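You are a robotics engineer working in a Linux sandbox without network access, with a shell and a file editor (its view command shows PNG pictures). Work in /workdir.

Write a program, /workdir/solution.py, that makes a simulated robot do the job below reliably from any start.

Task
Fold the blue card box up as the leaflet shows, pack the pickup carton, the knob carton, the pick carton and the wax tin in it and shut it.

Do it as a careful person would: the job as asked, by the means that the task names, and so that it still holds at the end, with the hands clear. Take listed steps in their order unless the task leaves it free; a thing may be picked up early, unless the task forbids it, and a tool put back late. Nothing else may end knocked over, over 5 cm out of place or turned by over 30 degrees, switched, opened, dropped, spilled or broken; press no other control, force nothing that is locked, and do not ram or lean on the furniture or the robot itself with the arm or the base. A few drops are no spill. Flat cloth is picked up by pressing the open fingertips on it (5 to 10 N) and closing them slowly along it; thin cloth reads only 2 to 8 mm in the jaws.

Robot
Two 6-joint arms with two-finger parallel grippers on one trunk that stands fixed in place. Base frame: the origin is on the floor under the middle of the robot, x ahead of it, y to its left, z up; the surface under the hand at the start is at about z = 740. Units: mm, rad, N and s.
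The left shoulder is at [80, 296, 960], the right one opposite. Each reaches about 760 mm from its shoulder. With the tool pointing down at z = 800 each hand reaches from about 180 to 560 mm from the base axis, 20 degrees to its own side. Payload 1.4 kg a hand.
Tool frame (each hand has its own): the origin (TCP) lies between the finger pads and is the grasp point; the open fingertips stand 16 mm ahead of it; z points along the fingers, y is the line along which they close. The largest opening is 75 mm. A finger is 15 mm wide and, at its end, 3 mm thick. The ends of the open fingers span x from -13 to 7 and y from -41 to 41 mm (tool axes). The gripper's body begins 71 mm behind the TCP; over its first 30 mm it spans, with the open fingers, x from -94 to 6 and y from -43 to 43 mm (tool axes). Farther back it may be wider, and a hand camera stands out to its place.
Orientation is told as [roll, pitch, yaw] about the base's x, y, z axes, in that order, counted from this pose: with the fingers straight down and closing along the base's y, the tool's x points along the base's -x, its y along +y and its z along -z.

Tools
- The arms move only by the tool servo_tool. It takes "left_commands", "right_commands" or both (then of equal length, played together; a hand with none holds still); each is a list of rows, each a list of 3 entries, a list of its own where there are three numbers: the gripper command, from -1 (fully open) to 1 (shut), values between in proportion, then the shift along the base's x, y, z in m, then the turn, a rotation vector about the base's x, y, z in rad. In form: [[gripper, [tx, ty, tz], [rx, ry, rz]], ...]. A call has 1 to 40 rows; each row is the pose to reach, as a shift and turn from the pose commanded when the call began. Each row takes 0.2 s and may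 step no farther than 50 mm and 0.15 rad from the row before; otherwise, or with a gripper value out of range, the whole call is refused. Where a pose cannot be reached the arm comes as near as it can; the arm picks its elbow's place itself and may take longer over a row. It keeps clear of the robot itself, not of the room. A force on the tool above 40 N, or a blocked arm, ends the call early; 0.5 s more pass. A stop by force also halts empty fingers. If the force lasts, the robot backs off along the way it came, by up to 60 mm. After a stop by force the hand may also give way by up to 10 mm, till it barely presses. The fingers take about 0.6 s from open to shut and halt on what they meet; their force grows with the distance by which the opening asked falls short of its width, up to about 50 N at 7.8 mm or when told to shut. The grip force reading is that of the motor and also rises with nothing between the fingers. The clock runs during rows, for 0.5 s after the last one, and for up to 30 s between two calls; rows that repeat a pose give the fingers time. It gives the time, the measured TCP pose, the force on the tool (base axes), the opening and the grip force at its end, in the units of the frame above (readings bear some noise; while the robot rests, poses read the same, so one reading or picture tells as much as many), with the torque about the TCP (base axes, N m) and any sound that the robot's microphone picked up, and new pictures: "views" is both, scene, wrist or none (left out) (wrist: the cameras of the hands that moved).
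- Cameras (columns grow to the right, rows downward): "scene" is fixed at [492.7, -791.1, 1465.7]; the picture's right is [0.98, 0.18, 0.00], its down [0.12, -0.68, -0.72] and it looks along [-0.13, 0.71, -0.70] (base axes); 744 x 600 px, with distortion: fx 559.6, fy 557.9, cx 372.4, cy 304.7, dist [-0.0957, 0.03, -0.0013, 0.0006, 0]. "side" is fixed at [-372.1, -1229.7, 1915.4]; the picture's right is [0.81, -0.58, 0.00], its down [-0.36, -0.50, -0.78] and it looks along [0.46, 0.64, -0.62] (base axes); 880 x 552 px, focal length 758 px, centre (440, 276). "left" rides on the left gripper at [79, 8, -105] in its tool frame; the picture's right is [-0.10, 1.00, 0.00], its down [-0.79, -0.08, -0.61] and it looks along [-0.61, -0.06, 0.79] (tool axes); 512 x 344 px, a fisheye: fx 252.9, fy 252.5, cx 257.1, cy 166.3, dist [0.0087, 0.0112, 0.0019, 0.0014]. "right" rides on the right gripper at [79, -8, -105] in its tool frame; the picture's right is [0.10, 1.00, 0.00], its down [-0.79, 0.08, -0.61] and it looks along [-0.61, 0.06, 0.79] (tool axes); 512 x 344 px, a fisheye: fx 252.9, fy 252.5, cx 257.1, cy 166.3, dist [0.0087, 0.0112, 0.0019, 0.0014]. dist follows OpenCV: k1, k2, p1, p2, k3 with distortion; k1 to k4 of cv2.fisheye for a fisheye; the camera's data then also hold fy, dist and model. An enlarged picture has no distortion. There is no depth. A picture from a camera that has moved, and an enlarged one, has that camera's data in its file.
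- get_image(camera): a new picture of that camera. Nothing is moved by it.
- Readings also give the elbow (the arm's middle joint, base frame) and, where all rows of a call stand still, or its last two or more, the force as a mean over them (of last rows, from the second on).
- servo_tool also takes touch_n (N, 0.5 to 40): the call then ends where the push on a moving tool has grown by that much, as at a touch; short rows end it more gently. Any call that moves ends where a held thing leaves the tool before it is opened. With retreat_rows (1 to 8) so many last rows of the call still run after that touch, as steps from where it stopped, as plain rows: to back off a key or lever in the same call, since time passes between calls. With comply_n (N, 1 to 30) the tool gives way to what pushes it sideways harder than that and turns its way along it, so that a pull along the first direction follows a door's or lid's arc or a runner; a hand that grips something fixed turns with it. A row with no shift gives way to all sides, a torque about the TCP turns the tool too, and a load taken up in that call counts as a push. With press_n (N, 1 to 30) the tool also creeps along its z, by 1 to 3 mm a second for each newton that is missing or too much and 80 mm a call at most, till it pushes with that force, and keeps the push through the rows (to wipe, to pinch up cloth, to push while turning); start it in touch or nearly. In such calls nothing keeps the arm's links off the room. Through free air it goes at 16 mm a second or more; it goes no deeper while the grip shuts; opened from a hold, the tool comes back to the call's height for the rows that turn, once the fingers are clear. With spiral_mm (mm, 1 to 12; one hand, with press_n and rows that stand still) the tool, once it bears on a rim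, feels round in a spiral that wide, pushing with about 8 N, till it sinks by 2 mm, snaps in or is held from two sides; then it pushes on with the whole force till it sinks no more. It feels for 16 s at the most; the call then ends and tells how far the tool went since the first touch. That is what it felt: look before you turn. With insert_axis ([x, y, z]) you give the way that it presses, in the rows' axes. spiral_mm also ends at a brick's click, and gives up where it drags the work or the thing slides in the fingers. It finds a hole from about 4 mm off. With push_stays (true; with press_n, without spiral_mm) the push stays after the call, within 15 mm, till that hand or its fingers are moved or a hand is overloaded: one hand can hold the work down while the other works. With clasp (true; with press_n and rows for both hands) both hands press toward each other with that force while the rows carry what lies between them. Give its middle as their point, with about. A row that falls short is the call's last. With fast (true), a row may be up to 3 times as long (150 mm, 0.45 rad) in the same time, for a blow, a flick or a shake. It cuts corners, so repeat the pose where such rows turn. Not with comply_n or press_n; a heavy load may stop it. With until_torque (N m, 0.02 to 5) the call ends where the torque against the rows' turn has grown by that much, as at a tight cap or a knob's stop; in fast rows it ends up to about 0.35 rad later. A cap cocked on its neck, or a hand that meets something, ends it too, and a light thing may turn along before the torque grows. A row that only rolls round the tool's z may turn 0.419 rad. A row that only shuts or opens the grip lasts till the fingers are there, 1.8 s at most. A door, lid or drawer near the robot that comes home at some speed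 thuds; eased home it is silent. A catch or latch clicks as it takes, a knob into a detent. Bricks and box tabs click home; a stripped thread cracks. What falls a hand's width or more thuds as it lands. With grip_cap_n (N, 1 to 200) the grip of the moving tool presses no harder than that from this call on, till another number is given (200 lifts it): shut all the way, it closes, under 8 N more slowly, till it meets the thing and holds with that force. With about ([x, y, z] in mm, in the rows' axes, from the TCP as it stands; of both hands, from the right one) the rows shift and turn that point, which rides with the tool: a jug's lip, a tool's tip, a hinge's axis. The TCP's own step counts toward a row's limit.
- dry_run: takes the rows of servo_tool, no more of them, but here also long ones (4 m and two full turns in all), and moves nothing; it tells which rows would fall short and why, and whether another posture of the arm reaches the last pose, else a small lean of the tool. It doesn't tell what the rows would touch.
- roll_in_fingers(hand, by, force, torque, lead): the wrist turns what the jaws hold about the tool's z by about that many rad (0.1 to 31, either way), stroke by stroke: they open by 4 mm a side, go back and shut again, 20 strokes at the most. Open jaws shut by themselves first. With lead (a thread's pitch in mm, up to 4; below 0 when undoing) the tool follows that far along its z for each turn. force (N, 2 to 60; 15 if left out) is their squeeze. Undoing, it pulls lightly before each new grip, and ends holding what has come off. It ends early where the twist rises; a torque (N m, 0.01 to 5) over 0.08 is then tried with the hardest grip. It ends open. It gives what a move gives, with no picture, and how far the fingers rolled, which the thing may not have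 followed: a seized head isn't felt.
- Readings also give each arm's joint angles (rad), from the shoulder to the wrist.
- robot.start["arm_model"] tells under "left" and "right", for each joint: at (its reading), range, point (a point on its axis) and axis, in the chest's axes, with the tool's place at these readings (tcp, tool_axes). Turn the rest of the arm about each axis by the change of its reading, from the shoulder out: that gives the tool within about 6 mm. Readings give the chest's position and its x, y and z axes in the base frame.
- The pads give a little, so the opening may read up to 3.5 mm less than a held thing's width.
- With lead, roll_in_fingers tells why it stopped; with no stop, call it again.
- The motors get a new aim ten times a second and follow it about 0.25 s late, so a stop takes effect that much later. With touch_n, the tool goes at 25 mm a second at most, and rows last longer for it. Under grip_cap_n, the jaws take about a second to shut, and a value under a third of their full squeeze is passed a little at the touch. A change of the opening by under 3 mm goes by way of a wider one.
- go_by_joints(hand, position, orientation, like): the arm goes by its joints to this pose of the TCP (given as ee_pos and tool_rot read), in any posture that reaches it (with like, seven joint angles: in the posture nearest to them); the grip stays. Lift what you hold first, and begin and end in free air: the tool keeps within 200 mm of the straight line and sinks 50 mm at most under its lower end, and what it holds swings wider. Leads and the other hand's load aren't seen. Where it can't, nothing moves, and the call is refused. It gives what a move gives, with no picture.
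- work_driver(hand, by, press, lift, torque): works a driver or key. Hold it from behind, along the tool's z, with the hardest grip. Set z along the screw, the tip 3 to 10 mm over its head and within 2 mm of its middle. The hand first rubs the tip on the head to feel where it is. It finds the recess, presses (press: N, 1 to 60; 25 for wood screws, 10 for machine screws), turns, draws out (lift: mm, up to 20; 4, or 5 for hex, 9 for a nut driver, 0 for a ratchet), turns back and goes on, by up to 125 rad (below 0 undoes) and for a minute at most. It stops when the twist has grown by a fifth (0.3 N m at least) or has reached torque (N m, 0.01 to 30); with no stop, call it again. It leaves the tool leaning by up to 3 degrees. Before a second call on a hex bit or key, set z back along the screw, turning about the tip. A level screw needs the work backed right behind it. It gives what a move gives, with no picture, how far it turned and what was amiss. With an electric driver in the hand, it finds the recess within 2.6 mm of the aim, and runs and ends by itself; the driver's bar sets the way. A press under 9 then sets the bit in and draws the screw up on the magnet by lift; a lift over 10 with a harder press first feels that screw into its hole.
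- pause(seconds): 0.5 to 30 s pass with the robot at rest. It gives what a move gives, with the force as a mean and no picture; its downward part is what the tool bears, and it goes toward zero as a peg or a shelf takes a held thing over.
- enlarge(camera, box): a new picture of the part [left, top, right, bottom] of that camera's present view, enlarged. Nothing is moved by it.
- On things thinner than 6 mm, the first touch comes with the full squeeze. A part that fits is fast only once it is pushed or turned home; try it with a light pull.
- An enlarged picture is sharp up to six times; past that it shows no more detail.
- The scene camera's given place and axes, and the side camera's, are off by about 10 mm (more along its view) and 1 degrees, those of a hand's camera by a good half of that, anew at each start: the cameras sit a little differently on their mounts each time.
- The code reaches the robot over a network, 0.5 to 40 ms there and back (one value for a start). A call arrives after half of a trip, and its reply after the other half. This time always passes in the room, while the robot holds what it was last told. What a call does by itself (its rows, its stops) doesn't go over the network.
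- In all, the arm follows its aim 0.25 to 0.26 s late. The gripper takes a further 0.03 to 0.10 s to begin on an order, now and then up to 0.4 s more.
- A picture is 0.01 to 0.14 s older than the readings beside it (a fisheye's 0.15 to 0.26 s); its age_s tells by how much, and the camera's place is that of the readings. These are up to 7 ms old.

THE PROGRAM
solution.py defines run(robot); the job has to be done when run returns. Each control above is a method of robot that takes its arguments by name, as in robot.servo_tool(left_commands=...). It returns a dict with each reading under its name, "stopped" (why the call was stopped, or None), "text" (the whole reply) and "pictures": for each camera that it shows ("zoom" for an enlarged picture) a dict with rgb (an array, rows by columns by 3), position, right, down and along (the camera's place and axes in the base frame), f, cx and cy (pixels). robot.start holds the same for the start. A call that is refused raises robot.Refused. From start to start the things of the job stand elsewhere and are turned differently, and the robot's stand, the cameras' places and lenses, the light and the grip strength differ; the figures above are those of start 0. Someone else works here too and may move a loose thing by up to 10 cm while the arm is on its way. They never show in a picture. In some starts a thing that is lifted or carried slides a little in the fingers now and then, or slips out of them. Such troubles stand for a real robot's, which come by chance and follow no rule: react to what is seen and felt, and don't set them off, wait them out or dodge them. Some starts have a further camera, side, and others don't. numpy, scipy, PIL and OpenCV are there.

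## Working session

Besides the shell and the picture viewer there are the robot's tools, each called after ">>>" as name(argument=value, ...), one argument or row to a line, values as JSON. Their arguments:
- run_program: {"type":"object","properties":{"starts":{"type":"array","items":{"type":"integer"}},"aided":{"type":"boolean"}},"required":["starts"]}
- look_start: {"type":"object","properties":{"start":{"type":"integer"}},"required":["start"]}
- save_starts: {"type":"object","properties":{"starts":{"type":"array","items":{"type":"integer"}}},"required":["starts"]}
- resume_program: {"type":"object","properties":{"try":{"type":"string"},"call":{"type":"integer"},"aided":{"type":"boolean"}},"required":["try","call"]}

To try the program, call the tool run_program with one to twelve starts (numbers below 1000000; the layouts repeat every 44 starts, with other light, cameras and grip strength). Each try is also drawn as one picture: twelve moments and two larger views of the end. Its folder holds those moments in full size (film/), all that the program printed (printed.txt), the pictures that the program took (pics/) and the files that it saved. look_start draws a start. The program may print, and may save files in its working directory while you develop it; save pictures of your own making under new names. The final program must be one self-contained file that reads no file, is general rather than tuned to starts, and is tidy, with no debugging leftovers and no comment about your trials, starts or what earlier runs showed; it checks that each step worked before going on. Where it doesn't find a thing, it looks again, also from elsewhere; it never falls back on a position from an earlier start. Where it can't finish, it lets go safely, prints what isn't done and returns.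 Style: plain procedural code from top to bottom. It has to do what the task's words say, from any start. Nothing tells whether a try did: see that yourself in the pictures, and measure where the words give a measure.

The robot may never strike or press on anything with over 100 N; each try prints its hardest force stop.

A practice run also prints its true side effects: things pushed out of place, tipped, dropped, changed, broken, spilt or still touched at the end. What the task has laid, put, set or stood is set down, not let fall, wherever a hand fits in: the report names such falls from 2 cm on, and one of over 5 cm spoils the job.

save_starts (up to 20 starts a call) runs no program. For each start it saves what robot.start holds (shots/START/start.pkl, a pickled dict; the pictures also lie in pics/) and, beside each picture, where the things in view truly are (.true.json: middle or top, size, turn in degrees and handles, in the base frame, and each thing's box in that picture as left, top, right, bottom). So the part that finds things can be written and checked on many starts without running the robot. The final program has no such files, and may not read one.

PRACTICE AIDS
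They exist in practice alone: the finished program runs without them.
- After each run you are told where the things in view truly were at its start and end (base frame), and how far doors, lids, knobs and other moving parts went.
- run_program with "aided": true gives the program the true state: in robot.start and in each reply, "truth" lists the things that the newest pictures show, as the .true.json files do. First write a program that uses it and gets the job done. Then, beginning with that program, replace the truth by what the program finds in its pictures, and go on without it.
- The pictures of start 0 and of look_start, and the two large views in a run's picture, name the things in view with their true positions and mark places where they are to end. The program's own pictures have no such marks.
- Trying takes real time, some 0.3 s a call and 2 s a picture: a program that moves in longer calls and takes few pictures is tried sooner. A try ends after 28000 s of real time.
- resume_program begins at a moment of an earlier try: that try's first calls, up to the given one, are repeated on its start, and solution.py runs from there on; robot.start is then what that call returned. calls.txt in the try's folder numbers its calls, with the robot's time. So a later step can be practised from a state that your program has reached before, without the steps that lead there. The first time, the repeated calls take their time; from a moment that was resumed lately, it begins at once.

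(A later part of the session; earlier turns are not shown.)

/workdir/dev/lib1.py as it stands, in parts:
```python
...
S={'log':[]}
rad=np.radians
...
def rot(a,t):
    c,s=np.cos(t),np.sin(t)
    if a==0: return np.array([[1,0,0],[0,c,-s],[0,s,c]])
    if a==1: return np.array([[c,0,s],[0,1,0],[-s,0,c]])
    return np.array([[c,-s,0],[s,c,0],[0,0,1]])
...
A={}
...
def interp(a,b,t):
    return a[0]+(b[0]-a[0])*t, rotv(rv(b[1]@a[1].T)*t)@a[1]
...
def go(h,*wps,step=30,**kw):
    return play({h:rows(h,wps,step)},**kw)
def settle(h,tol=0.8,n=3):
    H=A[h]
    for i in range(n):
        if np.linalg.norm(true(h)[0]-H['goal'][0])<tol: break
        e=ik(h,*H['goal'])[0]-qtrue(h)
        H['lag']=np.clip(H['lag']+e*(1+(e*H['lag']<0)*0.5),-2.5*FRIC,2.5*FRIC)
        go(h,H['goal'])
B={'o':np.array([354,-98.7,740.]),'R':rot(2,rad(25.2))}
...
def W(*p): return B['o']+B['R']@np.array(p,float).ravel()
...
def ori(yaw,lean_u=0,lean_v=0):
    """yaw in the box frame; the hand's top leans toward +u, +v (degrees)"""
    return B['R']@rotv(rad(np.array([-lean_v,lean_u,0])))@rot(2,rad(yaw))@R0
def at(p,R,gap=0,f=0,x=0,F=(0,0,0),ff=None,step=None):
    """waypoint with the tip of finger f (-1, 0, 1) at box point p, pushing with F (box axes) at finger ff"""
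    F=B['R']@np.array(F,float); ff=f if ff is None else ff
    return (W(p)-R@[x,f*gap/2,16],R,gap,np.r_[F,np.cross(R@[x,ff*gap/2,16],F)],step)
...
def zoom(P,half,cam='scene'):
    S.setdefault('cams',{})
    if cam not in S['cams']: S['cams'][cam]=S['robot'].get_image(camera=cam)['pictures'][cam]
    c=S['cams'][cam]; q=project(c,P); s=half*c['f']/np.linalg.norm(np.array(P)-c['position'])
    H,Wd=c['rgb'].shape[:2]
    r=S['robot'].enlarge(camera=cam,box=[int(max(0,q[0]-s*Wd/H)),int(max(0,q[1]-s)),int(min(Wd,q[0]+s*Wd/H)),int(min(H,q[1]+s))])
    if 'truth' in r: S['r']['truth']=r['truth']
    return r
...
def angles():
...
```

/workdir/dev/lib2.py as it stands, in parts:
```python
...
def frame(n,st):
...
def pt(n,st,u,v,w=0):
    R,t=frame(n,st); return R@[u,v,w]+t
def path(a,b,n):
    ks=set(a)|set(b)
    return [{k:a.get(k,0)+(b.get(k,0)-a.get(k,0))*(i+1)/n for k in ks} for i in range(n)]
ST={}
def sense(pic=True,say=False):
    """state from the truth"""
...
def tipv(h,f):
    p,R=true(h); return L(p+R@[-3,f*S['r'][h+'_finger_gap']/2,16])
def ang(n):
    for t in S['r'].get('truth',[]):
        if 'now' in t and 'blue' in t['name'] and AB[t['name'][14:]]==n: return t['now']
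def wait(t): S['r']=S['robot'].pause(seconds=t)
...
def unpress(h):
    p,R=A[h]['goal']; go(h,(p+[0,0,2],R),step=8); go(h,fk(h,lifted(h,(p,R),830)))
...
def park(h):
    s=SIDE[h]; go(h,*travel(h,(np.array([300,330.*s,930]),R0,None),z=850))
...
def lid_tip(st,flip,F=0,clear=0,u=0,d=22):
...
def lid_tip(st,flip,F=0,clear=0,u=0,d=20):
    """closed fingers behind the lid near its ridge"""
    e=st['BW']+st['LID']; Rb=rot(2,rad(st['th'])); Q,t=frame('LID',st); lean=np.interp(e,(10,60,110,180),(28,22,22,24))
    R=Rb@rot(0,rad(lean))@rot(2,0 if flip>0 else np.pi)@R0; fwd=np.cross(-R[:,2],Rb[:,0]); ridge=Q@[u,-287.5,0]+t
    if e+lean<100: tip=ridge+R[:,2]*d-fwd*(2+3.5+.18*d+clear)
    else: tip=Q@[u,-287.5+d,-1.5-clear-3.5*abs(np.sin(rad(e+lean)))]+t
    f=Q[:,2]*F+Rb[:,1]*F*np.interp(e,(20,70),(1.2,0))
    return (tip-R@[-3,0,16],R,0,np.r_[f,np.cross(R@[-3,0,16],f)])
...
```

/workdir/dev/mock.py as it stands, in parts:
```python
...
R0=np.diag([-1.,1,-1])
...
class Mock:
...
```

```bash
cd /workdir; cat dev/plan.py; cat dev/e29.py; cat dev/mk.py
```

```text
# vectorised feasibility
BALLS=np.array([(1,60,0,60,30),(1,131,0,55,36),(1,190,0,60,28),(2,4,13,-2,41),(2,1,-17,-1,38),(2,71,0,-79,36),(2,67,0,-48,33),(3,-10,0,2,35),(3,0,0,-26,31),
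 (4,-44,0,-110,30),(4,86,0,-124,15),(4,41,0,-116,7),(4,-5,35,-80,11),(4,-5,-35,-80,11),(4,-85,35,-80,11),(4,-85,-35,-80,11),(4,-45,35,-80,11),(4,-45,-35,-80,11),(4,-45,0,-50,18),(4,-8,0,-40,16),(4,-3,0,0,10)],float)
def vrot(a,t):
    c,s=np.cos(t),np.sin(t); M=np.zeros(t.shape+(3,3)); i,j=(a+1)%3,(a+2)%3
    M[...,a,a]=1; M[...,i,i]=c; M[...,j,j]=c; M[...,j,i]=s; M[...,i,j]=-s
    return M
def vik(h,p,R):
    s=SIDE[h]; R6=R@R0; W=p+R6@[44,0,166.3]-[60,300.*s,960]
    az=np.arctan2(W[...,1],W[...,0]); R1=vrot(2,az); M=np.swapaxes(R1,-1,-2)@R6
    b=np.arcsin(np.clip(-M[...,1,2],-1,1)); a=np.arctan2(M[...,0,2],M[...,2,2]); c=np.arctan2(M[...,1,0],M[...,1,1])
    x=np.hypot(W[...,0],W[...,1])-20+74*np.sin(a); z=W[...,2]+74*np.cos(a)
    L1,L2=264,np.hypot(245,60); k=(x*x+z*z-L1*L1-L2*L2)/(2*L1*L2); e=np.arccos(np.clip(k,-1,1))
    q2=np.arctan2(x,z)-np.arctan2(L2*np.sin(e),L1+L2*np.cos(e)); d3=e-np.arctan2(245,60)
    q=Q_REF+np.stack([-s*az,q2,d3,a-q2-d3,s*b,s*c],-1)
    m=np.minimum(np.minimum(q-Q_LO,Q_HI-q).min(-1),(1-k)*3)
    R2=R1@vrot(1,q2); R3=R1@vrot(1,q2+d3); R4=R1@vrot(1,a); R5=R4@vrot(0,b)
    P3=[60,300.*s,960]+R1@[20,0,0]+R2@[0,0,264]; P4=P3+R3@[245,0,60]; P5=P4+R4@[0,0,-74]
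    F={1:(P3,R3),2:(P4,R4),3:(P5,R5),4:(p,R)}
    return q,m,np.stack([F[int(b_[0])][0]+F[int(b_[0])][1]@b_[1:4] for b_ in BALLS],-2)
ROOM={'edge':190,'back':615,'left':150,'right':-520}
def room_margin(h,p,R,parts=False):
    """smallest clearance, mm (joint margin counts 4 mm a degree)"""
    q,m,b=vik(h,p,R); r=BALLS[:,4]
    d=np.maximum(np.maximum([-200,-480,845]-b,b-[160,480,905]),0)
    plate=(np.linalg.norm(d,axis=-1)-r).min(-1)-8
    table=(b[...,:-3,2]-r[:-3]-743).min(-1)+6
    leaf=((ROOM['back']+0.7*(b[...,2]-740)-b[...,0])*0.82-r).min(-1)
    o=np.stack([np.degrees(m)*4-8,plate,table,leaf],-1)
    return (o if parts else o.min(-1)),b
def apart(a,b):
    r=BALLS[:,4]
    return (np.linalg.norm(a[...,:,None,:]-b[...,None,:,:],axis=-1)-r[:,None]-r).min((-1,-2))
def placed(G,w):
    """waypoint(s) made for the box at the origin, for each placement (x,y,th) of G"""
    Rz=vrot(2,rad(G[:,2]))[:,None]; p=np.array([x[0] for x in w]); R=np.array([x[1] for x in w])
    return (Rz@p[...,None])[...,0]+np.c_[G[:,:2],0*G[:,0]][:,None],Rz@R
SHAPE={'F':[(101.5,81.4),(-101.5,81.4),(-101.5,-81.4),(101.5,-81.4)],'FW':[(101.5,81.4),(101.5,134.5),(-101.5,134.5),(-101.5,81.4)],'WT':[(98.5,134.5),(98.5,141.1),(-98.5,141.1),(-98.5,134.5)],
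 'IW':[(98.5,141.1),(96.5,192),(-96.5,192),(-98.5,141.1)],'BW':[(101.5,-81.4),(-101.5,-81.4),(-101.5,-134.5),(101.5,-134.5)],'LID':[(97.1,-134.5),(-97.1,-134.5),(-97.1,-287.5),(97.1,-287.5)],
 'FL':[(92,-287.5),(-92,-287.5),(-81,-332),(81,-332)]}
for s_,n_ in SG.items():
    for k_,v_ in {'S':[(101.5,78.2),(101.5,-78.2),(155,-78.2),(155,78.2)],'FE':[(103.5,78.2),(153.5,78.2),(153.5,118),(143,137.5),(103.5,137.5)],'BE':[(104.5,-78.2),(104.5,-137.5),(143,-137.5),(153.5,-118),(153.5,-78.2)],
                  'W':[(97.1,-139.5),(97.1,-281),(143,-262),(143,-187),(131,-165.5),(117,-150),(105,-142)]}.items():
        SHAPE[k_+n_]=[(u*s_,v) for u,v in v_][::s_]
def corners(st): return np.array([pt(n,st,u,v) for n,P in SHAPE.items() for u,v in P])
def foot_margin(G,st):
    c=corners({**st,'x':0,'y':0,'th':0}); P=c@np.swapaxes(vrot(2,rad(G[:,2])),-1,-2)+np.c_[G[:,:2],0*G[:,0]][:,None]
    return np.stack([(ROOM['back']+0.7*(P[...,2]-742)-P[...,0]).min(1)-5,ROOM['left']-P[...,1].max(1),P[...,1].min(1)-ROOM['right'],G[:,0]-ROOM['edge']-70],-1)
GRID=np.array([(x,y,t) for x in range(250,561,15) for y in range(-300,41,20) for t in range(-90,51,10)],float)
O={'x':0,'y':0,'th':0}
def score(ways,st,G=GRID,cap=30):
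    m=foot_margin(G,st).min(-1); ok=m>0; G=G[ok]; o=np.minimum(m[ok]+10,cap); B_=[]
    for h,w in ways.items():
        a,b=room_margin(h,*placed(G,w)); o=np.minimum(o,a.min(1)); B_.append(b)
    if len(B_)==2:
        k=o>0
        o[k]=np.minimum(o[k],apart(B_[0][k],B_[1][k]).min(1)-5)
    m[:]=-99; m[ok]=o
    return m
def report(tag,m,G=GRID,thr=10):
    k=m>thr
    if k.any(): print(tag,'n',k.sum(),'best',round(m.max()),G[m.argmax()],'x',G[k,0].min(),G[k,0].max(),'y',G[k,1].min(),G[k,1].max(),'th',G[k,2].min(),G[k,2].max())
    else: print(tag,'none; best',round(m.max()),G[m.argmax()])
def surface(st,names=None):
    out=[]
    for n,P in SHAPE.items():
        if names and n not in names: continue
        P=np.array(P); Q=np.vstack([np.linspace(a,b,int(np.linalg.norm(b-a)/22)+2)[:-1] for a,b in zip(P,np.roll(P,-1,0))]); Q=np.vstack([Q,(Q+P.mean(0))/2])
        R,t=frame(n,st); out.append(np.c_[Q,0*Q[:,0]]@R.T+t)
    out=np.vstack(out); return out[out[:,2]>752]
def off_points(b,P):
    if not len(P): return np.full(b.shape[:-2],99.)
    return (np.sqrt(np.maximum(0,(b*b).sum(-1)[...,None]+(P*P).sum(-1)-2*b@P.T)).min(-1)-BALLS[:,4]).min(-1)
def commanded(h,w):
    q=ik(h,*w[:2])[0]
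    return fk(h,q+jac(h,q).T@w[3]/1000/KP) if len(w)>3 and w[3] is not None else w[:2]
def way_margin(h,way):
    P=[w[:2] for w in way]+[commanded(h,w) for w in way]
    m,b=room_margin(h,np.array([p[0] for p in P]),np.array([p[1] for p in P]),True)
    return min(m[:len(way)].min(),m[:,0].min()+8),b
def off_arm(b,other):
    o=other.reshape(-1,3); r=np.tile(BALLS[:,4],len(other))
    return ((np.sqrt(np.maximum(0,(b*b).sum(-1)[...,None]+(o*o).sum(-1)-2*b@o.T))-r).min(-1)-BALLS[:,4]).min(-1)
LEANS=[(0,0)]+[(l*np.cos(a),l*np.sin(a)) for l in (15,28,40) for a in rad(np.arange(0,360,30))]
HOLD=[(np.hypot(*l),rotv(rad(np.array([-l[1],l[0],0])))@rot(2,rad(y))@R0) for l in LEANS for y in range(-180,180,30)]
HOLD_LEAN,HOLD_R=np.array([x[0] for x in HOLD]),np.array([x[1] for x in HOLD])
def holder(h,st,spots,other,P):
    tips=np.array([pt('F',st,u,v,1.5) for u,v in spots]); i,j=np.divmod(np.arange(len(tips)*len(HOLD)),len(HOLD))
    R=HOLD_R[j]; p=tips[i]-R@[-3,0,16]; m,b=room_margin(h,p,R); cost=(HOLD_LEAN[j]/12)**2; k=np.where(m>0)[0]
    if not len(k): return -99,None,None
    m=np.minimum(m[k],off_points(b[k],P)+8); k,m=k[m>0],m[m>0]
    if not len(k): return -99,None,None
    m=np.minimum(m,off_arm(b[k],other)-8); s=np.minimum(m,25)-cost[k]+0.02*m; n=s.argmax()
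    return s[n],spots[i[k[n]]],R[k[n]]
FLOOR=[(u,v) for u in (-65,-30,0,30,65) for v in (-50,0,50)]
def plan_push(n,st,spots=FLOOR,hands=('right','left'),ts=(-45,0,45),**k):
    P=np.vstack([surface({**st,n:y}) for y in (st.get(n,15),90,125,160)]); best=(-999,)
    for h in hands:
        for t in ts:
            for flip in (1,-1):
                for pitch in (0,-15,15):
                    m,b=way_margin(h,push_way(n,st,t,flip,pitch=pitch,**k)[1][3::5]); m=min(m,25)-abs(pitch)/3-abs(t-ts[1])/20
                    if m<=max(0,best[0]): continue
                    s,p,R=holder(OTHER[h],st,spots,b,P)
                    s=min(s,25)+m-25 if min(s,m)>0 else min(s,m)
                    if s>best[0]: best=(s,h,t,flip,pitch,p,R)
    return best
OTHER={'left':'right','right':'left'}
def two_push(n,st,verbose=False,**k):
    s,h,t,flip,pitch,p,R=plan_push(n,st,**k); print('plan',n,round(s),h,t,flip,pitch,p,R[:,2]@B['R']*100)
    o=OTHER[h]; lean=np.degrees(np.arccos(-R[2,2]))
    park(h); press(o,p,R,-load(lean,18)[2]); st=sense()
    go(o,lean_on(o,load(lean,18)+2.5*hinge(n,st)[1][:,1]@B['R']))
    push(h,n,st,t,flip,verbose,pitch=pitch,over=k.get('over',160),extra=k.get('extra',7 if n[0]=='S' else 2)); park(h); unpress(o); park(o)
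def plan_ear(n,st,over):
    P=np.vstack([surface({**st,n:y}) for y in (0,90,over)]); best=(-999,)
    for h in SIDE:
        for yaw0 in (0,180):
            for lean in (20,35):
                for pitch in (0,-15,15,-30,30):
                    a,w,c=ear_way(n,st,yaw0,lean,over,pitch)
                    m,b=way_margin(h,a+w[3::3]); m=min(m,25)-abs(pitch)/8-(lean-20)/5
                    if m<=max(0,best[0]): continue
                    s,p,R=holder(OTHER[h],st,FLOOR,b,P)
                    s=min(s,25)+m-25 if min(s,m)>0 else min(s,m)
                    if s>best[0]: best=(s,h,dict(yaw0=yaw0,lean=lean,pitch=pitch,over=over),p,R)
    return best
def two_ear(n,st,over):
    s,h,k,p,R=plan_ear(n,st,over); print('plan',n,round(s),h,k,p,R[:,2]@B['R']*100)
    o=OTHER[h]; lean=np.degrees(np.arccos(-R[2,2]))
    park(h); press(o,p,R,-load(lean,14)[2]); st=sense()
    push_ear(h,n,st,**k); park(h); unpress(o); park(o)
LIDSPOTS=[(u,v) for u in (-60,-30,0,30,60) for v in (-150,-185,-220)]
import time
def run(robot):
    init(robot); h='right'; l='left'; st=sense(False); t0=time.time()
    if MOCK(): ST.update(x=385,y=2,th=1); park('right'); park('left'); go(h,*travel(h,(np.array([300,-400,1000.]),R0,0),z=960))
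    ST.update({'FW':90,'WT':88,'IW':92,'FE+':90,'FE-':90,'S+':90,'S-':90,'BE+':100,'BE-':92,'W+':93,'FL':102,'W-':91,'BW':6.5,'LID':0}); st=dict(ST); usebox(st)
    def pr(i,h='right'): sense(); print(i,tipv(h,0)[1:],np.round(S['r'][h+'_wrist_force'][1:]),*[f'{n}{ang(n)}' for n in ('BW','LID','FL')],f"{ST['x']:.0f} {ST['y']:.0f}",angles()[:26] if 'box' in angles() else '')
    way=lambda a,b,n:[{**st,'BW':b_,'LID':l} for b_,l in np.linspace(a,b,n)[1:]]
    st['FL']=58
    for n,a in (('knob carton',(244,146,-35)),('pickup carton',(388,181,-76)),('wax tin',(518,220,0)),('pick carton',(293,256,123))): pack(l,n,*a)
    shut(st,pr)
def shut(st,pr):
    h='right'; l='left'; fl=st['FL']; st.update(x=ST['x'],y=ST['y'],th=ST['th'],BW=17,LID=0)
    way=lambda a,b,n:[{**st,'BW':b_,'LID':l} for b_,l in np.linspace(a,b,n)[1:]]
    R=ori(0,0,40); go(l,*travel(l,at((-4,10,36),R,0,x=-3),z=830)); settle(l,1.5,2); go(l,at((-4,10,25),R,0,x=-3),step=4); go(l,at((-4,10,27),R,0,x=-3,F=(0,0,-11)),step=4)
    K=np.array([(17,0),(75,12),(90,40),(90,52),(90,66)]); u=-35; flip=1
    a=lid_tip(st,flip,0,35,u=u); go(h,*travel(h,(a[0]+[0,-20,90],a[1],0),z=940),a,lid_tip(st,flip,0,10,u=u)); settle(h,2,1)
    for i in range(4):
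        go(h,*[lid_tip(s,flip,1.3 if i<1 else 1.6,u=u) for s in way(K[i],K[i+1],6)],step=12)
        if i==1:
            pr(K[i+1]); p,R=A[l]['goal']; go(l,(p+[0,0,2],R),step=8); go(l,(p+[0,75,52],R),(p+[0,200,70],R)); pr('off')
    settle(h,1.5,2); pr('down'); st.update(x=ST['x'],y=ST['y'],th=ST['th'],BW=90,LID=66)
    k=0.005; need=lambda s:(lambda N:(N,(0.11-N*(0.028+0.153*np.cos(rad(s['FL']))))/(0.153*np.sin(rad(s['FL'])))))(k*(s['FL']-fl)/0.028)
    tip=lambda s,**kw:flap_tip(s,*need(s),u=45,**kw)
    go(l,flap_tip(st,0,clear=40,u=45),flap_tip(st,0,clear=6,u=45)); settle(l,1.5,2); s={**st,'FL':fl+9,'LID':68}; go(l,tip(s),step=5); pr('take',l)
    go(h,lid_tip(st,flip,0,3,u=u),lid_tip(st,flip,0,45,u=u),step=12); R=ori(0); b=lambda z,N=0,F=0:at((0,-96.5,z),R,0,x=-3,F=(0,F,-N))
    go(h,b(130),b(70),b(8)); settle(h,1.5,1); go(h,b(-3),b(-1,12),step=4); go(h,b(-1,12,2)); pr('back',l)
    for fl_,lid in ((85,68),(100,68),(108,69),(106,73),(100,78)):
        n={**st,'FL':fl_,'LID':lid}; go(l,*[tip(x) for x in path(s,n,3)],step=5); s=n; pr((fl_,lid),l)
    go(l,flap_tip({**s,'FL':96},0,clear=3,u=45),step=5); p,R=A[l]['goal']; go(l,(p+[0,25,45],R)); pr('let',l)
    R=ori(0,0,15); top=lambda z,N=0:at((20,55,z),R,0,x=-3,F=(0,0,-N)); go(l,top(125)); go(l,top(100),top(52,3),top(50,10),step=8); pr('press',l)
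    go(l,top(52),top(70),step=5); go(l,top(130)); unpress(h); park(l); park(h); wait(5); pr('end'); zoom(W(0,40,50),110); print(angles())
"""mk.py eN [run call]: build solution.py, embedding the commanded poses of that moment"""
import sys,glob,pickle,re,numpy as np
src=open('/workdir/dev/lib1.py').read()+open('/workdir/dev/lib2.py').read()+open('/workdir/dev/plan.py').read()
if len(sys.argv)>2:
    d=glob.glob('/workdir/runs/'+sys.argv[2]+'*')[0]; call=int(sys.argv[3])
    line=[l for l in open(d+'/calls.txt') if re.match(r'\s*%d\b'%call,l)][0]; print(line[:150])
    t=float(re.search(r'(\d+\.\d+) ?s',line).group(1))
    log=[l for l in pickle.load(open(d+'/log.pkl','rb')) if isinstance(l,tuple)]
    cmd={}
    for l in log:
        if l[-1]<=t+0.06: cmd[l[0]]=l[1].tolist(); tt=l[-1]
    print('log time',tt,'call time',t)
    src+=f'RESUME={cmd!r}\n'
src+=open(f'/workdir/dev/{sys.argv[1]}.py').read()
open('/workdir/solution.py','w').write(src)
```

```bash
cd /workdir; tail -25 runs/081_start0/printed.txt; tail -30 runs/081_start0/calls.txt | cut -c1-150; ls runs/081_start0 runs/081_start0/pics | tail -30
```

```text
knob carton 35.2 49.7 35.2
pickup carton 45.8 49.6 45.8
wax tin 46.0 49.7 TEXT stopped in row 6 (left hand): the held thing left the tool; the commanded pose is now the measured one
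wax tin 45.9 50.1 45.9
pick carton 36.1 50.2 36.1
[90 40] [ -0.7 157.2] [-5. -1.] BW90.5 LID37.7 FL60.9 390 3 
off [ -0.4 157.3] [-4.  0.] BW90.5 LID37.8 FL60.9 390 3 
down [ 36.2 109.4] [-0.  1.] BWNone LID65.0 FL60.9 390 3 
take [79.4 92.3] [1. 2.] BWNone LID65.2 FL69.5 390 3 
back [79.1 92.1] [0. 2.] BW90.4 LID64.9 FL71.1 390 3 
(85, 68) [67.8 90.1] [2. 2.] BW90.3 LID63.1 FL92.8 390 3 
(100, 68) [56.2 88.5] [3. 2.] BW90.3 LID62.0 FL112.7 390 3 
(108, 69) [46.5 87.6] [2. 1.] BW89.9 LID40.2 FL93.1 390 3 
(106, 73) [45.5 80.9] [0. 2.] BW89.8 LID39.3 FL67.9 390 3 
(100, 78) [51.5 70.1] [-1.  2.] BW89.8 LIDNone FL67.9 390 3 
let [104.7 104.2] [-1. -3.] BW89.5 LID39.3 FL67.9 390 3 
press [65.2 36.4] [-1.  6.] BW89.3 LID52.2 FL108.4 390 3 
end [-334.9  175. ] [-0.  1.] BWNone LID35.7 FL48.6 390 4 
| FL48.6 W-90.6 LID35.7
558 987.2 s servo_tool
559 987.9 s servo_tool
560 989.9 s servo_tool
561 990.6 s servo_tool
562 990.6 s enlarge
563 991.9 s servo_tool
564 991.9 s enlarge
565 993.0 s servo_tool
566 993.0 s enlarge
567 994.2 s servo_tool
568 994.2 s enlarge
569 995.4 s servo_tool
570 995.4 s enlarge
571 996.5 s servo_tool
572 996.6 s enlarge
573 997.7 s servo_tool
574 998.6 s servo_tool
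575 998.7 s enlarge
576 1000.2 s servo_tool
577 1003.4 s servo_tool
578 1003.4 s enlarge
579 1005.5 s servo_tool
580 1006.5 s servo_tool
581 1008.0 s servo_tool
582 1009.1 s servo_tool
583 1012.5 s servo_tool
584 1014.8 s servo_tool
585 1020.3 s pause
586 1020.3 s enlarge
587 1020.4 s enlarge
575_zoom.json
575_zoom.png
613_zoom.json
613_zoom.png
616_zoom.json
616_zoom.png
621_zoom.json
621_zoom.png
626_zoom.json
626_zoom.png
632_zoom.json
632_zoom.png
634_zoom.json
634_zoom.png
636_zoom.json
636_zoom.png
638_zoom.json
638_zoom.png
640_zoom.json
640_zoom.png
642_zoom.json
642_zoom.png
645_zoom.json
645_zoom.png
648_zoom.json
648_zoom.png
657_zoom.json
657_zoom.png
658_zoom.json
658_zoom.png
```

```bash
cd /workdir; cat >> dev/lib2.py <<'EOF'
def straddle(st,u=45,d=25,r=31,N=0,P=0,clear=0,lean=None,gap=None,up=0):
    """one fingertip on the lid, d behind its ridge, the other on the flap, r below it"""
    Rb=rot(2,rad(st['th'])); Ql=frame('LID',st)[0]; Qf=frame('FL',st)[0]
    a=pt('LID',st,u,-287.5+d,-1.5-up); b=pt('FL',st,u,-287.5-r,-1.5-clear); e=(b-a)@Rb
    gap=np.linalg.norm(e) if gap is None else gap; lean=np.degrees(np.arctan2(-e[2],e[1])) if lean is None else lean
    R=Rb@rot(0,-rad(lean))@R0; p=a-R@[-3,-gap/2,16]; fa,fb=Ql[:,2]*P,Qf[:,2]*N
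    return (p,R,gap,np.r_[fa+fb,np.cross(a-p,fa)+np.cross(R@[-3,gap/2,16],fb)])
EOF
python3 - <<'EOF'
s=open('/workdir/dev/e29.py').read()
i=s.index("    k=0.005;")
s=s[:i]+'''    def pr2(i):
        sense(); print(i,tipv(l,-1)[1:],tipv(l,1)[1:],np.round(S['r'][l+'_wrist_force'][1:]),*[f'{n}{ang(n)}' for n in ('BW','LID','FL')],f"{ST['x']:.0f} {ST['y']:.0f}")
    s={**st,'FL':fl+2}; k=dict(lean=42,gap=75)
    a=straddle(s,up=40,**k); go(l,(a[0]+[0,60,0],a[1],75),a,straddle(s,up=7,**k)); settle(l,1.5,2); go(l,straddle(s,P=1.2,**k),step=5); pr2('take')
    go(h,lid_tip(st,flip,0,3,u=u),lid_tip(st,flip,0,45,u=u),step=12); R=ori(0); b=lambda z,N=0,F=0:at((0,-96.5,z),R,0,x=-3,F=(0,F,-N))
    R2=ori(0,0,-20); go(h,at((0,-120,130),R2,0,x=-3),b(70),b(8)); settle(h,1.5,1); go(h,b(-3),b(-1,12),step=4); go(h,b(-1,12,2)); pr2('back')
    w=straddle(s,P=1.2,clear=7); lean=np.degrees(np.arcsin(-w[1][:,2]@B['R'][:,1]))
    go(l,*[straddle(s,P=1.2,gap=75,lean=x) for x in np.linspace(42,lean,6)[1:]],w,step=12); settle(l,1.5,1); pr2('over')
    tip=lambda s:straddle(s,P=1.2,N=0.0024*(s['FL']-fl)/0.031)
    for fl_,lid in ((85,67),(104,68),(104,73),(101,78)):
        n={**st,'FL':fl_,'LID':lid}; go(l,*[tip(x) for x in path(s,n,3)],step=6); s=n; pr2((fl_,lid))
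    go(l,straddle(s,P=1.5,lean=20,gap=62),step=8); pr2('let')
    go(l,*[straddle({**s,'LID':x},P=p,lean=20,gap=62) for x,p in ((82,2),(86,3),(90,4),(91,8))],step=5); pr2('press')
    s['LID']=90; go(l,straddle(s,lean=20,gap=62),straddle(s,lean=20,gap=62,up=12),step=4); pr2('free'); go(l,straddle(s,lean=20,gap=62,up=70)); unpress(h); park(l); park(h); wait(5); pr2('end'); zoom(W(0,40,50),110); print(angles())
'''
open('/workdir/dev/e30.py','w').write(s)
EOF
python3 dev/mk.py e30 079 468; python3 dev/mock.py | grep -E 'plan|mock|tight|LIMIT|Error'; cat dev/mock.py
```

```text
468 853.6 s enlarge

log time 853.6 call time 853.6
mock ok 97 calls 146 s
tight (call: arms, body) {4: (99, -3), 5: (99, 3), 6: (99, 0), 7: (99, 1), 8: (99, -7), 9: (99, -7), 10: (99, -3), 75: (-9, 99), 76: (-3, 99), 77: (1, 99)}
import sys,pickle,os,numpy as np
from scipy.spatial.transform import Rotation as Rot
R0=np.diag([-1.,1,-1])
class Refused(Exception): pass
class Mock:
    Refused=Refused
    def __init__(s,start):
        s.start=pickle.load(open(f'/workdir/shots/{start}/start.pkl','rb')); s.r=dict(s.start); s.n=0; s.traj=[]
        import json
        s.start['truth']=s.r['truth']=json.load(open(f'/workdir/shots/{start}/pics/000_scene.true.json'))['things']
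        s.P={h:(np.array(s.r[h+'_ee_pos']),Rot.from_euler('xyz',s.r[h+'_tool_rot']).as_matrix()@R0) for h in('left','right')}
    def servo_tool(s,**k):
        s.r=dict(s.r); s.n+=1; P0=dict(s.P)
        n=max(len(k.get(h+'_commands',[])) for h in s.P)
        for i in range(n):
          for h in s.P:
            if h+'_commands' not in k: continue
            g,t,w=k[h+'_commands'][i]; p,R=P0[h][0]+1000*np.array(t),Rot.from_rotvec(w).as_matrix()@P0[h][1]
            assert np.linalg.norm(p-s.P[h][0])<50 and Rot.from_matrix(R@s.P[h][1].T).magnitude()<0.15,'step'
            s.P[h]=(p,R); s.r[h+"_finger_gap"]=(1-g)*37.5; s.r[h+"_finger_force"]=7
            s.r[h+'_ee_pos']=p.round(1).tolist(); s.r[h+'_tool_rot']=Rot.from_matrix(R@R0).as_euler('xyz').tolist()
          s.traj.append((s.n,dict(s.P),{h:s.r[h+'_finger_gap'] for h in s.P}))
        s.r['time']+=0.2*n+0.5; s.r['text']='time'
        return s.r
    def pause(s,seconds): return s.r
    def get_image(s,camera): return s.r
    def enlarge(s,camera,box): return {**s.r,'pictures':{'zoom':s.r['pictures'][camera]}}
if __name__=='__main__':
    src=open('/workdir/solution.py').read(); os.makedirs('/tmp/mock',exist_ok=True); os.chdir('/tmp/mock')
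    g={}; exec(src,g); g['show']=lambda *a:None
    m=Mock(int(sys.argv[1]) if len(sys.argv)>1 else 0)
    try: g['run'](m); print('mock ok',m.n,'calls',round(m.r['time']),'s')
    except SystemExit: print('mock FAILED at call',m.n+1)
    k={}; exec(open('/workdir/dev/lib1.py').read()+open('/workdir/dev/coll.py').read(),k)
    bad={}
    for n,P,_ in m.traj:
        c=k['clearance'](P['left'],P['right']); b=min(k['body_clear'](h,P[h]) for h in P)
        if c<6 or b<10: o=bad.get(n,(99,99)); bad[n]=(min(o[0],round(c)),min(o[1],round(b)))
    print('tight (call: arms, body)',bad)
```

```bash
cd /workdir; sed -i 's/step=12); R=ori(0); b=lambda z,N=0,F=0:at((0,-96.5,z)/step=12); R=ori(0,0,-9); b=lambda z,N=0,F=0:at((10,-88.5-0.16*max(z,0),z)/' dev/e30.py; python3 dev/mk.py e30 079 468; python3 dev/mock.py | grep -E 'plan|mock|tight|LIMIT|Error'
```

```text
468 853.6 s enlarge

log time 853.6 call time 853.6
mock ok 97 calls 147 s
tight (call: arms, body) {4: (99, -3), 5: (99, 3), 6: (99, 0), 7: (99, 1), 8: (99, -7), 9: (99, -7), 10: (99, -3), 75: (-9, 99), 76: (-3, 99), 77: (1, 99)}
```

```bash
cd /workdir; python3 - <<'EOF'
s=open('/workdir/dev/lib2.py').read()
s=s.replace("lean=np.interp(e,(10,60,110,180),(28,22,22,24))","lean=np.interp(e,(10,60,125,156),(28,22,22,34))")
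open('/workdir/dev/lib2.py','w').write(s)
EOF
python3 dev/mk.py e30 079 468; python3 dev/mock.py | grep -E 'plan|mock|tight|LIMIT|Error'
```

```text
468 853.6 s enlarge

log time 853.6 call time 853.6
mock ok 97 calls 147 s
tight (call: arms, body) {4: (99, -3), 5: (99, 3), 6: (99, 0), 7: (99, 1), 8: (99, -7), 9: (99, -7), 10: (99, -3), 75: (-7, 99)}
```

```bash
cd /workdir; python3 - <<'EOF'
s=open('/workdir/dev/e30.py').read()
s=s.replace("go(h,lid_tip(st,flip,0,3,u=u),lid_tip(st,flip,0,45,u=u),step=12)","a=lid_tip(st,flip,0,3,u=u); go(h,a,(a[0]+[0,-60,5],a[1]),step=12)")
s=s.replace("R2=ori(0,0,-20)","R2=ori(0,0,-25)")
open('/workdir/dev/e30.py','w').write(s)
EOF
python3 dev/mk.py e30 079 468; python3 dev/mock.py | grep -E 'plan|mock|tight|LIMIT|Error'
```

```text
468 853.6 s enlarge

log time 853.6 call time 853.6
mock ok 97 calls 147 s
tight (call: arms, body) {4: (99, -3), 5: (99, 3), 6: (99, 0), 7: (99, 1), 8: (99, -7), 9: (99, -7), 10: (99, -3), 75: (-7, 99)}
```

```bash
cd /workdir; cat dev/coll.py; cat > /tmp/t.py <<'EOF'
import sys; sys.path.insert(0,'/workdir/dev')
from mock import *
src=open('/workdir/solution.py').read(); os.chdir('/tmp/mock')
g={}; exec(src,g); m=Mock(0); g['run'](m)
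k={}; exec(open('/workdir/dev/lib1.py').read()+open('/workdir/dev/coll.py').read(),k)
for n,P,gp in m.traj:
    if n in(74,75): print(n,P['left'][0].round(),P['right'][0].round(),round(k['clearance'](P['left'],P['right'])),gp)
EOF
python3 /tmp/t.py | tail -22
```

```text
def frames(h,q):
    s=SIDE[h]; d=np.asarray(q)-Q_REF
    R1=rot(2,-s*d[0]); P2=np.array([60,300.*s,960])+R1@[20,0,0]
    R2=R1@rot(1,d[1]); P3=P2+R2@[0,0,264]
    R3=R2@rot(1,d[2]); P4=P3+R3@[245,0,60]
    R4=R3@rot(1,d[3]); P5=P4+R4@[0,0,-74]
    R5=R4@rot(0,s*d[4]); R6=R5@rot(2,s*d[5])
    return [(P2,R2),(P3,R3),(P4,R4),(P5,R5),(P5+R6@[-44,0,-166.3],R6@R0)]
FI,SC,SR,FS=pickle.load(open('/workdir/dev/spheres.pkl','rb'))
def balls(h,pose):
    F=frames(h,ik(h,*pose)[0]); c=SC+(37.5*FS)[:,None]*[0,1,0]
    return np.array([F[i][0]+F[i][1]@x for i,x in zip(FI,c)])
def clearance(l,r):
    return (np.linalg.norm(balls('left',l)[:,None]-balls('right',r),axis=-1)-SR[:,None]-SR).min()
def body_clear(h,pose):
    b=balls(h,pose); d=np.maximum(np.maximum([-200,-480,845]-b,b-[160,480,905]),0)
    return (np.linalg.norm(d,axis=1)-SR).min()
down [ 38.6 105.6] [-0.  0.] BW-0.0 LIDNone FLNone 385 2 | box[ -33. -100.    1.] 2
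take [41.1 95.5] [98.  46.6] [-1.  0.] BW-0.0 LIDNone FLNone 385 2
back [41.1 95.5] [98.  46.6] [-1.  0.] BW-0.0 LIDNone FLNone 385 2
over [ 29.9 115.6] [ 83.3 111.6] [-1.  0.] BW-0.0 LIDNone FLNone 385 2
(85, 67) [ 32.5 107.1] [71.5 87.9] [-1.  0.] BW-0.0 LIDNone FLNone 385 2
(104, 68) [ 28.  110.8] [56.5 87. ] [-1.  0.] BW-0.0 LIDNone FLNone 385 2
(104, 73) [33.2 90.8] [59.7 64.8] [-1.  0.] BW-0.0 LIDNone FLNone 385 2
(101, 78) [37.2 80.1] [63. 52.] [-1.  0.] BW-0.0 LIDNone FLNone 385 2
let [47.2 73.1] [106.1  53.9] [-1.  0.] BW-0.0 LIDNone FLNone 385 2
press [68.4 18. ] [128.5   3.1] [-1.  0.] BW-0.0 LIDNone FLNone 385 2
free [48.  74.3] [106.3  53.1] [-1.  0.] BW-0.0 LIDNone FLNone 385 2
end [300.7 174.9] [362.6 175.2] [-1.  0.] BW-0.0 LIDNone FLNone 385 2
| box[ -33. -100.    1.] 24 t0
74 [378. 223. 849.] [346.  31. 863.] 110 {'left': 0.0, 'right': 0.0}
75 [393. 193. 854.] [346.  31. 863.] 86 {'left': 18.75, 'right': 0.0}
75 [404. 167. 860.] [346.  31. 863.] 70 {'left': 37.5, 'right': 0.0}
75 [416. 141. 865.] [346.  31. 863.] 61 {'left': 56.25, 'right': 0.0}
75 [428. 115. 871.] [346.  31. 863.] 42 {'left': 75.0, 'right': 0.0}
75 [428.  86. 869.] [346.  31. 863.] 18 {'left': 75.0, 'right': 0.0}
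75 [428.  56. 870.] [346.  31. 863.] -7 {'left': 75.0, 'right': 0.0}
75 [425.  68. 851.] [346.  31. 863.] 2 {'left': 75.0, 'right': 0.0}
75 [424.  74. 836.] [346.  31. 863.] 16 {'left': 75.0, 'right': 0.0}
```

```bash
cd /workdir; python3 - <<'EOF'
s=open('/workdir/dev/e30.py').read()
s=s.replace("a=straddle(s,up=40,**k); go(l,(a[0]+[0,60,0],a[1],75),a,straddle(s,up=7,**k))","a=straddle(s,up=5,**k); go(l,(a[0]+[0,90,35],a[1],75),(a[0]+[0,15,30],a[1],75),a)")
open('/workdir/dev/e30.py','w').write(s)
EOF
python3 dev/mk.py e30 079 468; python3 dev/mock.py | grep -E 'plan|mock|tight|LIMIT|Error'
```

```text
468 853.6 s enlarge

log time 853.6 call time 853.6
mock ok 97 calls 147 s
tight (call: arms, body) {4: (99, -3), 5: (99, 3), 6: (99, 0), 7: (99, 1), 8: (99, -7), 9: (99, -7), 10: (99, -3)}
```

>>> resume_program(
  try="079_start0",
  call=468,
  aided=true,
)

```text
start 0: the program ran to its end; ended at 1005 s after 109 calls; force stops 0; side effects: none; picture: runs/082_start0/film.png
truly, at the start (base frame, mm): blue card box middle [354.0, -99.0, 741.0], turned -155.0 degrees; pickup carton middle [388.0, 181.0, 753.0], turned -76.0 degrees; blue card box inside top [355.0, -100.0, 743.0], turned -155.0 degrees; knob carton middle [244.0, 146.0, 752.0], turned -35.0 degrees; pick carton middle [293.0, 256.0, 749.0], turned 123.0 degrees; wax tin middle [518.0, 220.0, 749.0], turned 92.0 degrees; blue card box right front ear middle [192.0, -56.0, 741.0], turned to -0.0 degrees (shut 90.0, open 0.0); blue card box right side middle [238.0, -153.0, 741.0], turned to -0.0 degrees (shut 90.0, open 0.0); blue card box front wall middle [308.0, -1.0, 741.0], turned to -0.0 degrees (shut 90.0, open 0.0); blue card box wall top middle [295.0, 26.0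, 741.0], turned to 0.0 degrees (shut 90.0, open 0.0); new roller middle [338.0, 360.0, 758.0], turned -70.0 degrees; blue card box inner wall middle [283.0, 53.0, 741.0], turned to 0.0 degrees (shut 90.0, open 0.0); blue card box right back ear middle [284.0, -250.0, 741.0], turned to 0.0 degrees (shut 90.0, open 0.0); blue card box back wall middle [400.0, -196.0, 741.0], turned to -0.0 degrees (shut 90.0, open 0.0); crank middle [353.0, 485.0, 805.0], turned -90.0 degrees; blue card box left front ear middle [424.0, 53.0, 741.0], turned to -0.0 degrees (shut 90.0, open 0.0)
truly, at the end (base frame, mm): blue card box middle [389.0, 3.0, 741.0], turned -179.0 degrees; pickup carton middle [392.0, 3.0, 756.0], turned -89.0 degrees; blue card box inside top [389.0, 1.0, 743.0], turned -179.0 degrees; knob carton middle [447.0, 10.0, 755.0], turned -91.0 degrees; pick carton middle [333.0, 30.0, 752.0], turned -180.0 degrees; wax tin middle [335.0, -31.0, 752.0], turned 93.0 degrees; new roller middle [338.0, 360.0, 758.0], turned -70.0 degrees; crank middle [353.0, 485.0, 805.0], turned -90.0 degrees; red thumb nut middle [353.0, 520.0, 813.0], turned -90.0 degrees; small black nut middle [376.0, 487.0, 779.0], turned -90.0 degrees; white spacer middle [353.0, 520.0, 802.0], turned -93.0 degrees; brass guide roller middle [376.0, 487.0, 767.0], turned -90.0 degrees; rusty roller middle [353.0, 520.0, 778.0], turned -90.0 degrees; blue card box lid middle [390.0, -99.0, 858.0], turned to 48.9 degrees (shut 90.0, open 0.0); blue card box right lid wing middle [293.0, -79.0, 858.0], turned to 90.6 degrees (shut 90.0, open 0.0); blue card box lid flap middle [390.0, -67.0, 944.0], turned to 50.5 degrees (shut 90.0, open 0.0)
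truly, parts that move: blue card box right front ear turns from 90 (shut) to 0 (open) degrees: -0 at the start, -0 to 89.6 on the way, 89.6 at the end; blue card box right side turns from 90 (shut) to 0 (open) degrees: -0 at the start, -0 to 89.5 on the way, 89.5 at the end; blue card box front wall turns from 90 (shut) to 0 (open) degrees: -0 at the start, -0 to 89.7 on the way, 89.5 at the end; blue card box wall top turns from 90 (shut) to 0 (open) degrees: 0 at the start, 0 to 92.6 on the way, 92.5 at the end; blue card box inner wall turns from 90 (shut) to 0 (open) degrees: 0 at the start, 0 to 86.8 on the way, 86.8 at the end; blue card box right back ear turns from 90 (shut) to 0 (open) degrees: 0 at the start, 0 to 91.6 on the way, 89.9 at the end; blue card box back wall turns from 90 (shut) to 0 (open) degrees: -0 at the start, -0 to 90.5 on the way, 59.6 at the end; blue card box left front ear turns from 90 (shut) to 0 (open) degrees: -0 at the start, -0 to 89.8 on the way, 89.6 at the end
knob carton 35.2 49.7 35.2
pickup carton 45.8 50.1 45.8
wax tin 45.9 49.8 45.9
pick carton 36.1 50.3 36.1
[90 40] [ -0.3 158. ] [-2.  3.] BW90.5 LID37.3 FL59.5 389 2 
off [ -0.5 157.7] [-1.  2.] BW90.5 LID37.6 FL59.5 389 2 
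down [ 37.7 108.5] [ 0. -2.] BWNone LID66.1 FL59.5 389 2 
take [ 37.3 103.5] [94.1 54.5] [-1.  2.] BWNone LID66.5 FL59.5 389 2
back [ 37.5 103.2] [94.2 54.1] [-0.  2.] BW90.5 LID66.6 FL59.5 389 2
over [ 30.7 107.2] [ 84.7 104.2] [-2.  2.] BW90.4 LID64.5 FL59.5 389 2
(85, 67) [ 34.9 100.9] [74.  83.1] [-2.  0.] BW90.5 LID69.2 FL81.6 389 2
(104, 68) [ 32.2 103.6] [61.8 80.8] [-1.  2.] BW90.5 LID66.4 FL106.5 389 2
(104, 73) [34.1 98. ] [61.1 72.2] [1. 4.] BW90.5 LID68.8 FL110.6 389 2
(101, 78) [36.8 87.2] [62.8 59.4] [0. 3.] BW90.5 LID73.7 FL110.6 389 2
let [42.1 81.4] [100.2  60.7] [ 0. -0.] BW90.5 LID76.6 FL67.7 389 3
press [47.1 58.4] [105.5  37.9] [ 0. 13.] BW90.5 LID85.7 FL39.0 389 3
free [45.9 66.4] [103.8  45.4] [-1. -2.] BW90.4 LID83.9 FL48.0 389 3
end [299.2 172.2] [360.8 172.3] [-1.  0.] BWNone LID48.9 FL50.5 389 3
| LID48.9 W-90.6 FL50.5
```

```bash
cd /workdir; python3 - <<'EOF'
s=open('/workdir/dev/e30.py').read()
s=s.replace("((85,67),(104,68),(104,73),(101,78))","((85,67),(102,68),(102,74),(102,79),(99,84))")
s=s.replace("tip=lambda s:straddle(s,P=1.2,N=","tip=lambda s:straddle(s,P=np.interp(s['LID'],(67,74,84),(1.2,2.2,4)),N=")
s=s.replace("go(l,straddle(s,P=1.5,lean=20,gap=62),step=8)","go(l,straddle(s,P=3,lean=20,gap=62),step=8)")
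s=s.replace("((82,2),(86,3),(90,4),(91,8))","((86,3),(90,4),(91,8))")
open('/workdir/dev/e30.py','w').write(s)
EOF
python3 dev/mk.py e30 079 468; python3 dev/mock.py | grep -E 'plan|mock|tight|LIMIT|Error'
```

```text
468 853.6 s enlarge

log time 853.6 call time 853.6
mock ok 98 calls 147 s
tight (call: arms, body) {4: (99, -3), 5: (99, 3), 6: (99, 0), 7: (99, 1), 8: (99, -7), 9: (99, -7), 10: (99, -3)}
```

>>> resume_program(
  try="079_start0",
  call=468,
  aided=true,
)

```text
start 0: the program ran to its end; ended at 1009 s after 113 calls; force stops 0; side effects: none; picture: runs/083_start0/film.png
truly, at the start (base frame, mm): blue card box middle [354.0, -99.0, 741.0], turned -155.0 degrees; pickup carton middle [388.0, 181.0, 753.0], turned -76.0 degrees; blue card box inside top [355.0, -100.0, 743.0], turned -155.0 degrees; knob carton middle [244.0, 146.0, 752.0], turned -35.0 degrees; pick carton middle [293.0, 256.0, 749.0], turned 123.0 degrees; wax tin middle [518.0, 220.0, 749.0], turned 92.0 degrees; blue card box right front ear middle [192.0, -56.0, 741.0], turned to -0.0 degrees (shut 90.0, open 0.0); blue card box right side middle [238.0, -153.0, 741.0], turned to -0.0 degrees (shut 90.0, open 0.0); blue card box front wall middle [308.0, -1.0, 741.0], turned to -0.0 degrees (shut 90.0, open 0.0); blue card box wall top middle [295.0, 26.0, 741.0], turned to 0.0 degrees (shut 90.0, open 0.0); new roller middle [338.0, 360.0, 758.0], turned -70.0 degrees; blue card box inner wall middle [283.0, 53.0, 741.0], turned to 0.0 degrees (shut 90.0, open 0.0); blue card box right back ear middle [284.0, -250.0, 741.0], turned to 0.0 degrees (shut 90.0, open 0.0); blue card box back wall middle [400.0, -196.0, 741.0], turned to -0.0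 degrees (shut 90.0, open 0.0); crank middle [353.0, 485.0, 805.0], turned -90.0 degrees; blue card box left front ear middle [424.0, 53.0, 741.0], turned to -0.0 degrees (shut 90.0, open 0.0)
truly, at the end (base frame, mm): blue card box middle [391.0, 24.0, 741.0], turned -178.0 degrees; pickup carton middle [393.0, 23.0, 756.0], turned -87.0 degrees; blue card box inside top [392.0, 22.0, 743.0], turned -178.0 degrees; knob carton middle [451.0, 35.0, 755.0], turned -86.0 degrees; pick carton middle [334.0, 50.0, 752.0], turned -179.0 degrees; wax tin middle [335.0, -11.0, 752.0], turned 95.0 degrees; new roller middle [338.0, 360.0, 758.0], turned -70.0 degrees; crank middle [353.0, 485.0, 805.0], turned -90.0 degrees; red thumb nut middle [353.0, 520.0, 813.0], turned -90.0 degrees; small black nut middle [376.0, 487.0, 779.0], turned -90.0 degrees; white spacer middle [353.0, 520.0, 802.0], turned -93.0 degrees; brass guide roller middle [376.0, 487.0, 767.0], turned -90.0 degrees; rusty roller middle [353.0, 520.0, 778.0], turned -90.0 degrees; blue card box wall top middle [388.0, 103.0, 794.0], turned to 92.6 degrees (shut 90.0, open 0.0); blue card box lid flap middle [389.0, 92.0, 808.0], turned to 92.9 degrees (shut 90.0, open 0.0); small black nut middle [376.0, 553.0, 779.0], turned -90.0 degrees
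truly, parts that move: blue card box right front ear turns from 90 (shut) to 0 (open) degrees: -0 at the start, -0 to 89.6 on the way, 89.6 at the end; blue card box right side turns from 90 (shut) to 0 (open) degrees: -0 at the start, -0 to 89.5 on the way, 89.5 at the end; blue card box front wall turns from 90 (shut) to 0 (open) degrees: -0 at the start, -0 to 89.9 on the way, 89.5 at the end; blue card box wall top turns from 90 (shut) to 0 (open) degrees: 0 at the start, 0 to 92.6 on the way, 92.6 at the end; blue card box inner wall turns from 90 (shut) to 0 (open) degrees: 0 at the start, 0 to 86.7 on the way, 86.6 at the end; blue card box right back ear turns from 90 (shut) to 0 (open) degrees: 0 at the start, 0 to 91.6 on the way, 89.4 at the end; blue card box back wall turns from 90 (shut) to 0 (open) degrees: -0 at the start, -0 to 90.5 on the way, 86.5 at the end; blue card box left front ear turns from 90 (shut) to 0 (open) degrees: -0 at the start, -0 to 90.2 on the way, 89.6 at the end
knob carton 35.2 49.7 35.2
pickup carton 45.8 49.8 45.8
wax tin 45.9 49.9 45.9
pick carton 36.1 50.0 36.1
[90 40] [  0.2 157.7] [-1.  3.] BW90.5 LID37.6 FL59.3 390 2 
off [  0.6 157.6] [-2.  2.] BW90.5 LID37.8 FL59.3 390 2 
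down [ 38.2 108.7] [-1. -0.] BW90.5 LID65.8 FL59.3 390 2 
take [ 36.6 105.1] [92.9 55.5] [1. 2.] BWNone LID65.8 FL59.3 390 2
back [ 36.9 104.7] [93.2 55.2] [-1.  2.] BW90.5 LID65.9 FL59.3 390 2
over [ 33.3 106.7] [ 87.2 104. ] [ 5. -2.] BW90.3 LID65.3 FL59.3 390 2
(85, 67) [ 36.5 100.5] [75.6 82.7] [-2.  1.] BW90.4 LID69.1 FL80.2 390 2
(102, 68) [ 34.7 100.9] [65.6 78.4] [-0. -0.] BW90.4 LID69.3 FL100.6 390 2
(102, 74) [40.4 86.9] [66.  63.7] [2. 4.] BW90.5 LID74.3 FL104.3 390 2
(102, 79) [42.4 79.8] [67.9 52.4] [0. 6.] BW90.5 LID77.6 FL102.1 390 2
(99, 84) [43.  82.2] [66.8 51.4] [2. 9.] BW90.5 LID76.8 FL103.9 390 2
let [15.6 75.2] [72.9 52.1] [3. 4.] BW86.5 LID80.1 FL92.9 391 24
press [16.  72.3] [73.  49.6] [-1. 17.] BW86.5 LID80.7 FL93.4 391 24
free [14.8 75.6] [72.1 52.4] [-0. -1.] BW86.5 LID80.7 FL93.6 391 24
end [277.8 175.6] [339.6 175.7] [0. 1.] BWNone LIDNone FL92.9 391 24
| WT92.6 FL92.9 FE-89.6
```

```bash
cd /workdir; python3 - <<'EOF'
s=open('/workdir/dev/e30.py').read()
s=s.replace("((85,67),(102,68),(102,74),(102,79),(99,84))","((85,67),(103,68),(103,74),(102,78))")
s=s.replace("go(l,straddle(s,P=3,lean=20,gap=62),step=8)","g=A[l]['gap']; go(l,straddle(s,P=2,lean=35,gap=g),straddle(s,P=2,lean=20,gap=g+4),straddle(s,P=2,lean=8,gap=58),step=6)")
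s=s.replace("lean=20,gap=62","lean=8,gap=58")
s=s.replace("wait(5); pr2('end')","pr2('clear'); wait(20); pr2('end')")
open('/workdir/dev/e30.py','w').write(s)
EOF
python3 dev/mk.py e30 079 468; python3 dev/mock.py | grep -E 'plan|mock|tight|LIMIT|Error'
```

```text
468 853.6 s enlarge

log time 853.6 call time 853.6
mock ok 97 calls 147 s
tight (call: arms, body) {4: (99, -3), 5: (99, 3), 6: (99, 0), 7: (99, 1), 8: (99, -7), 9: (99, -7), 10: (99, -3)}
```

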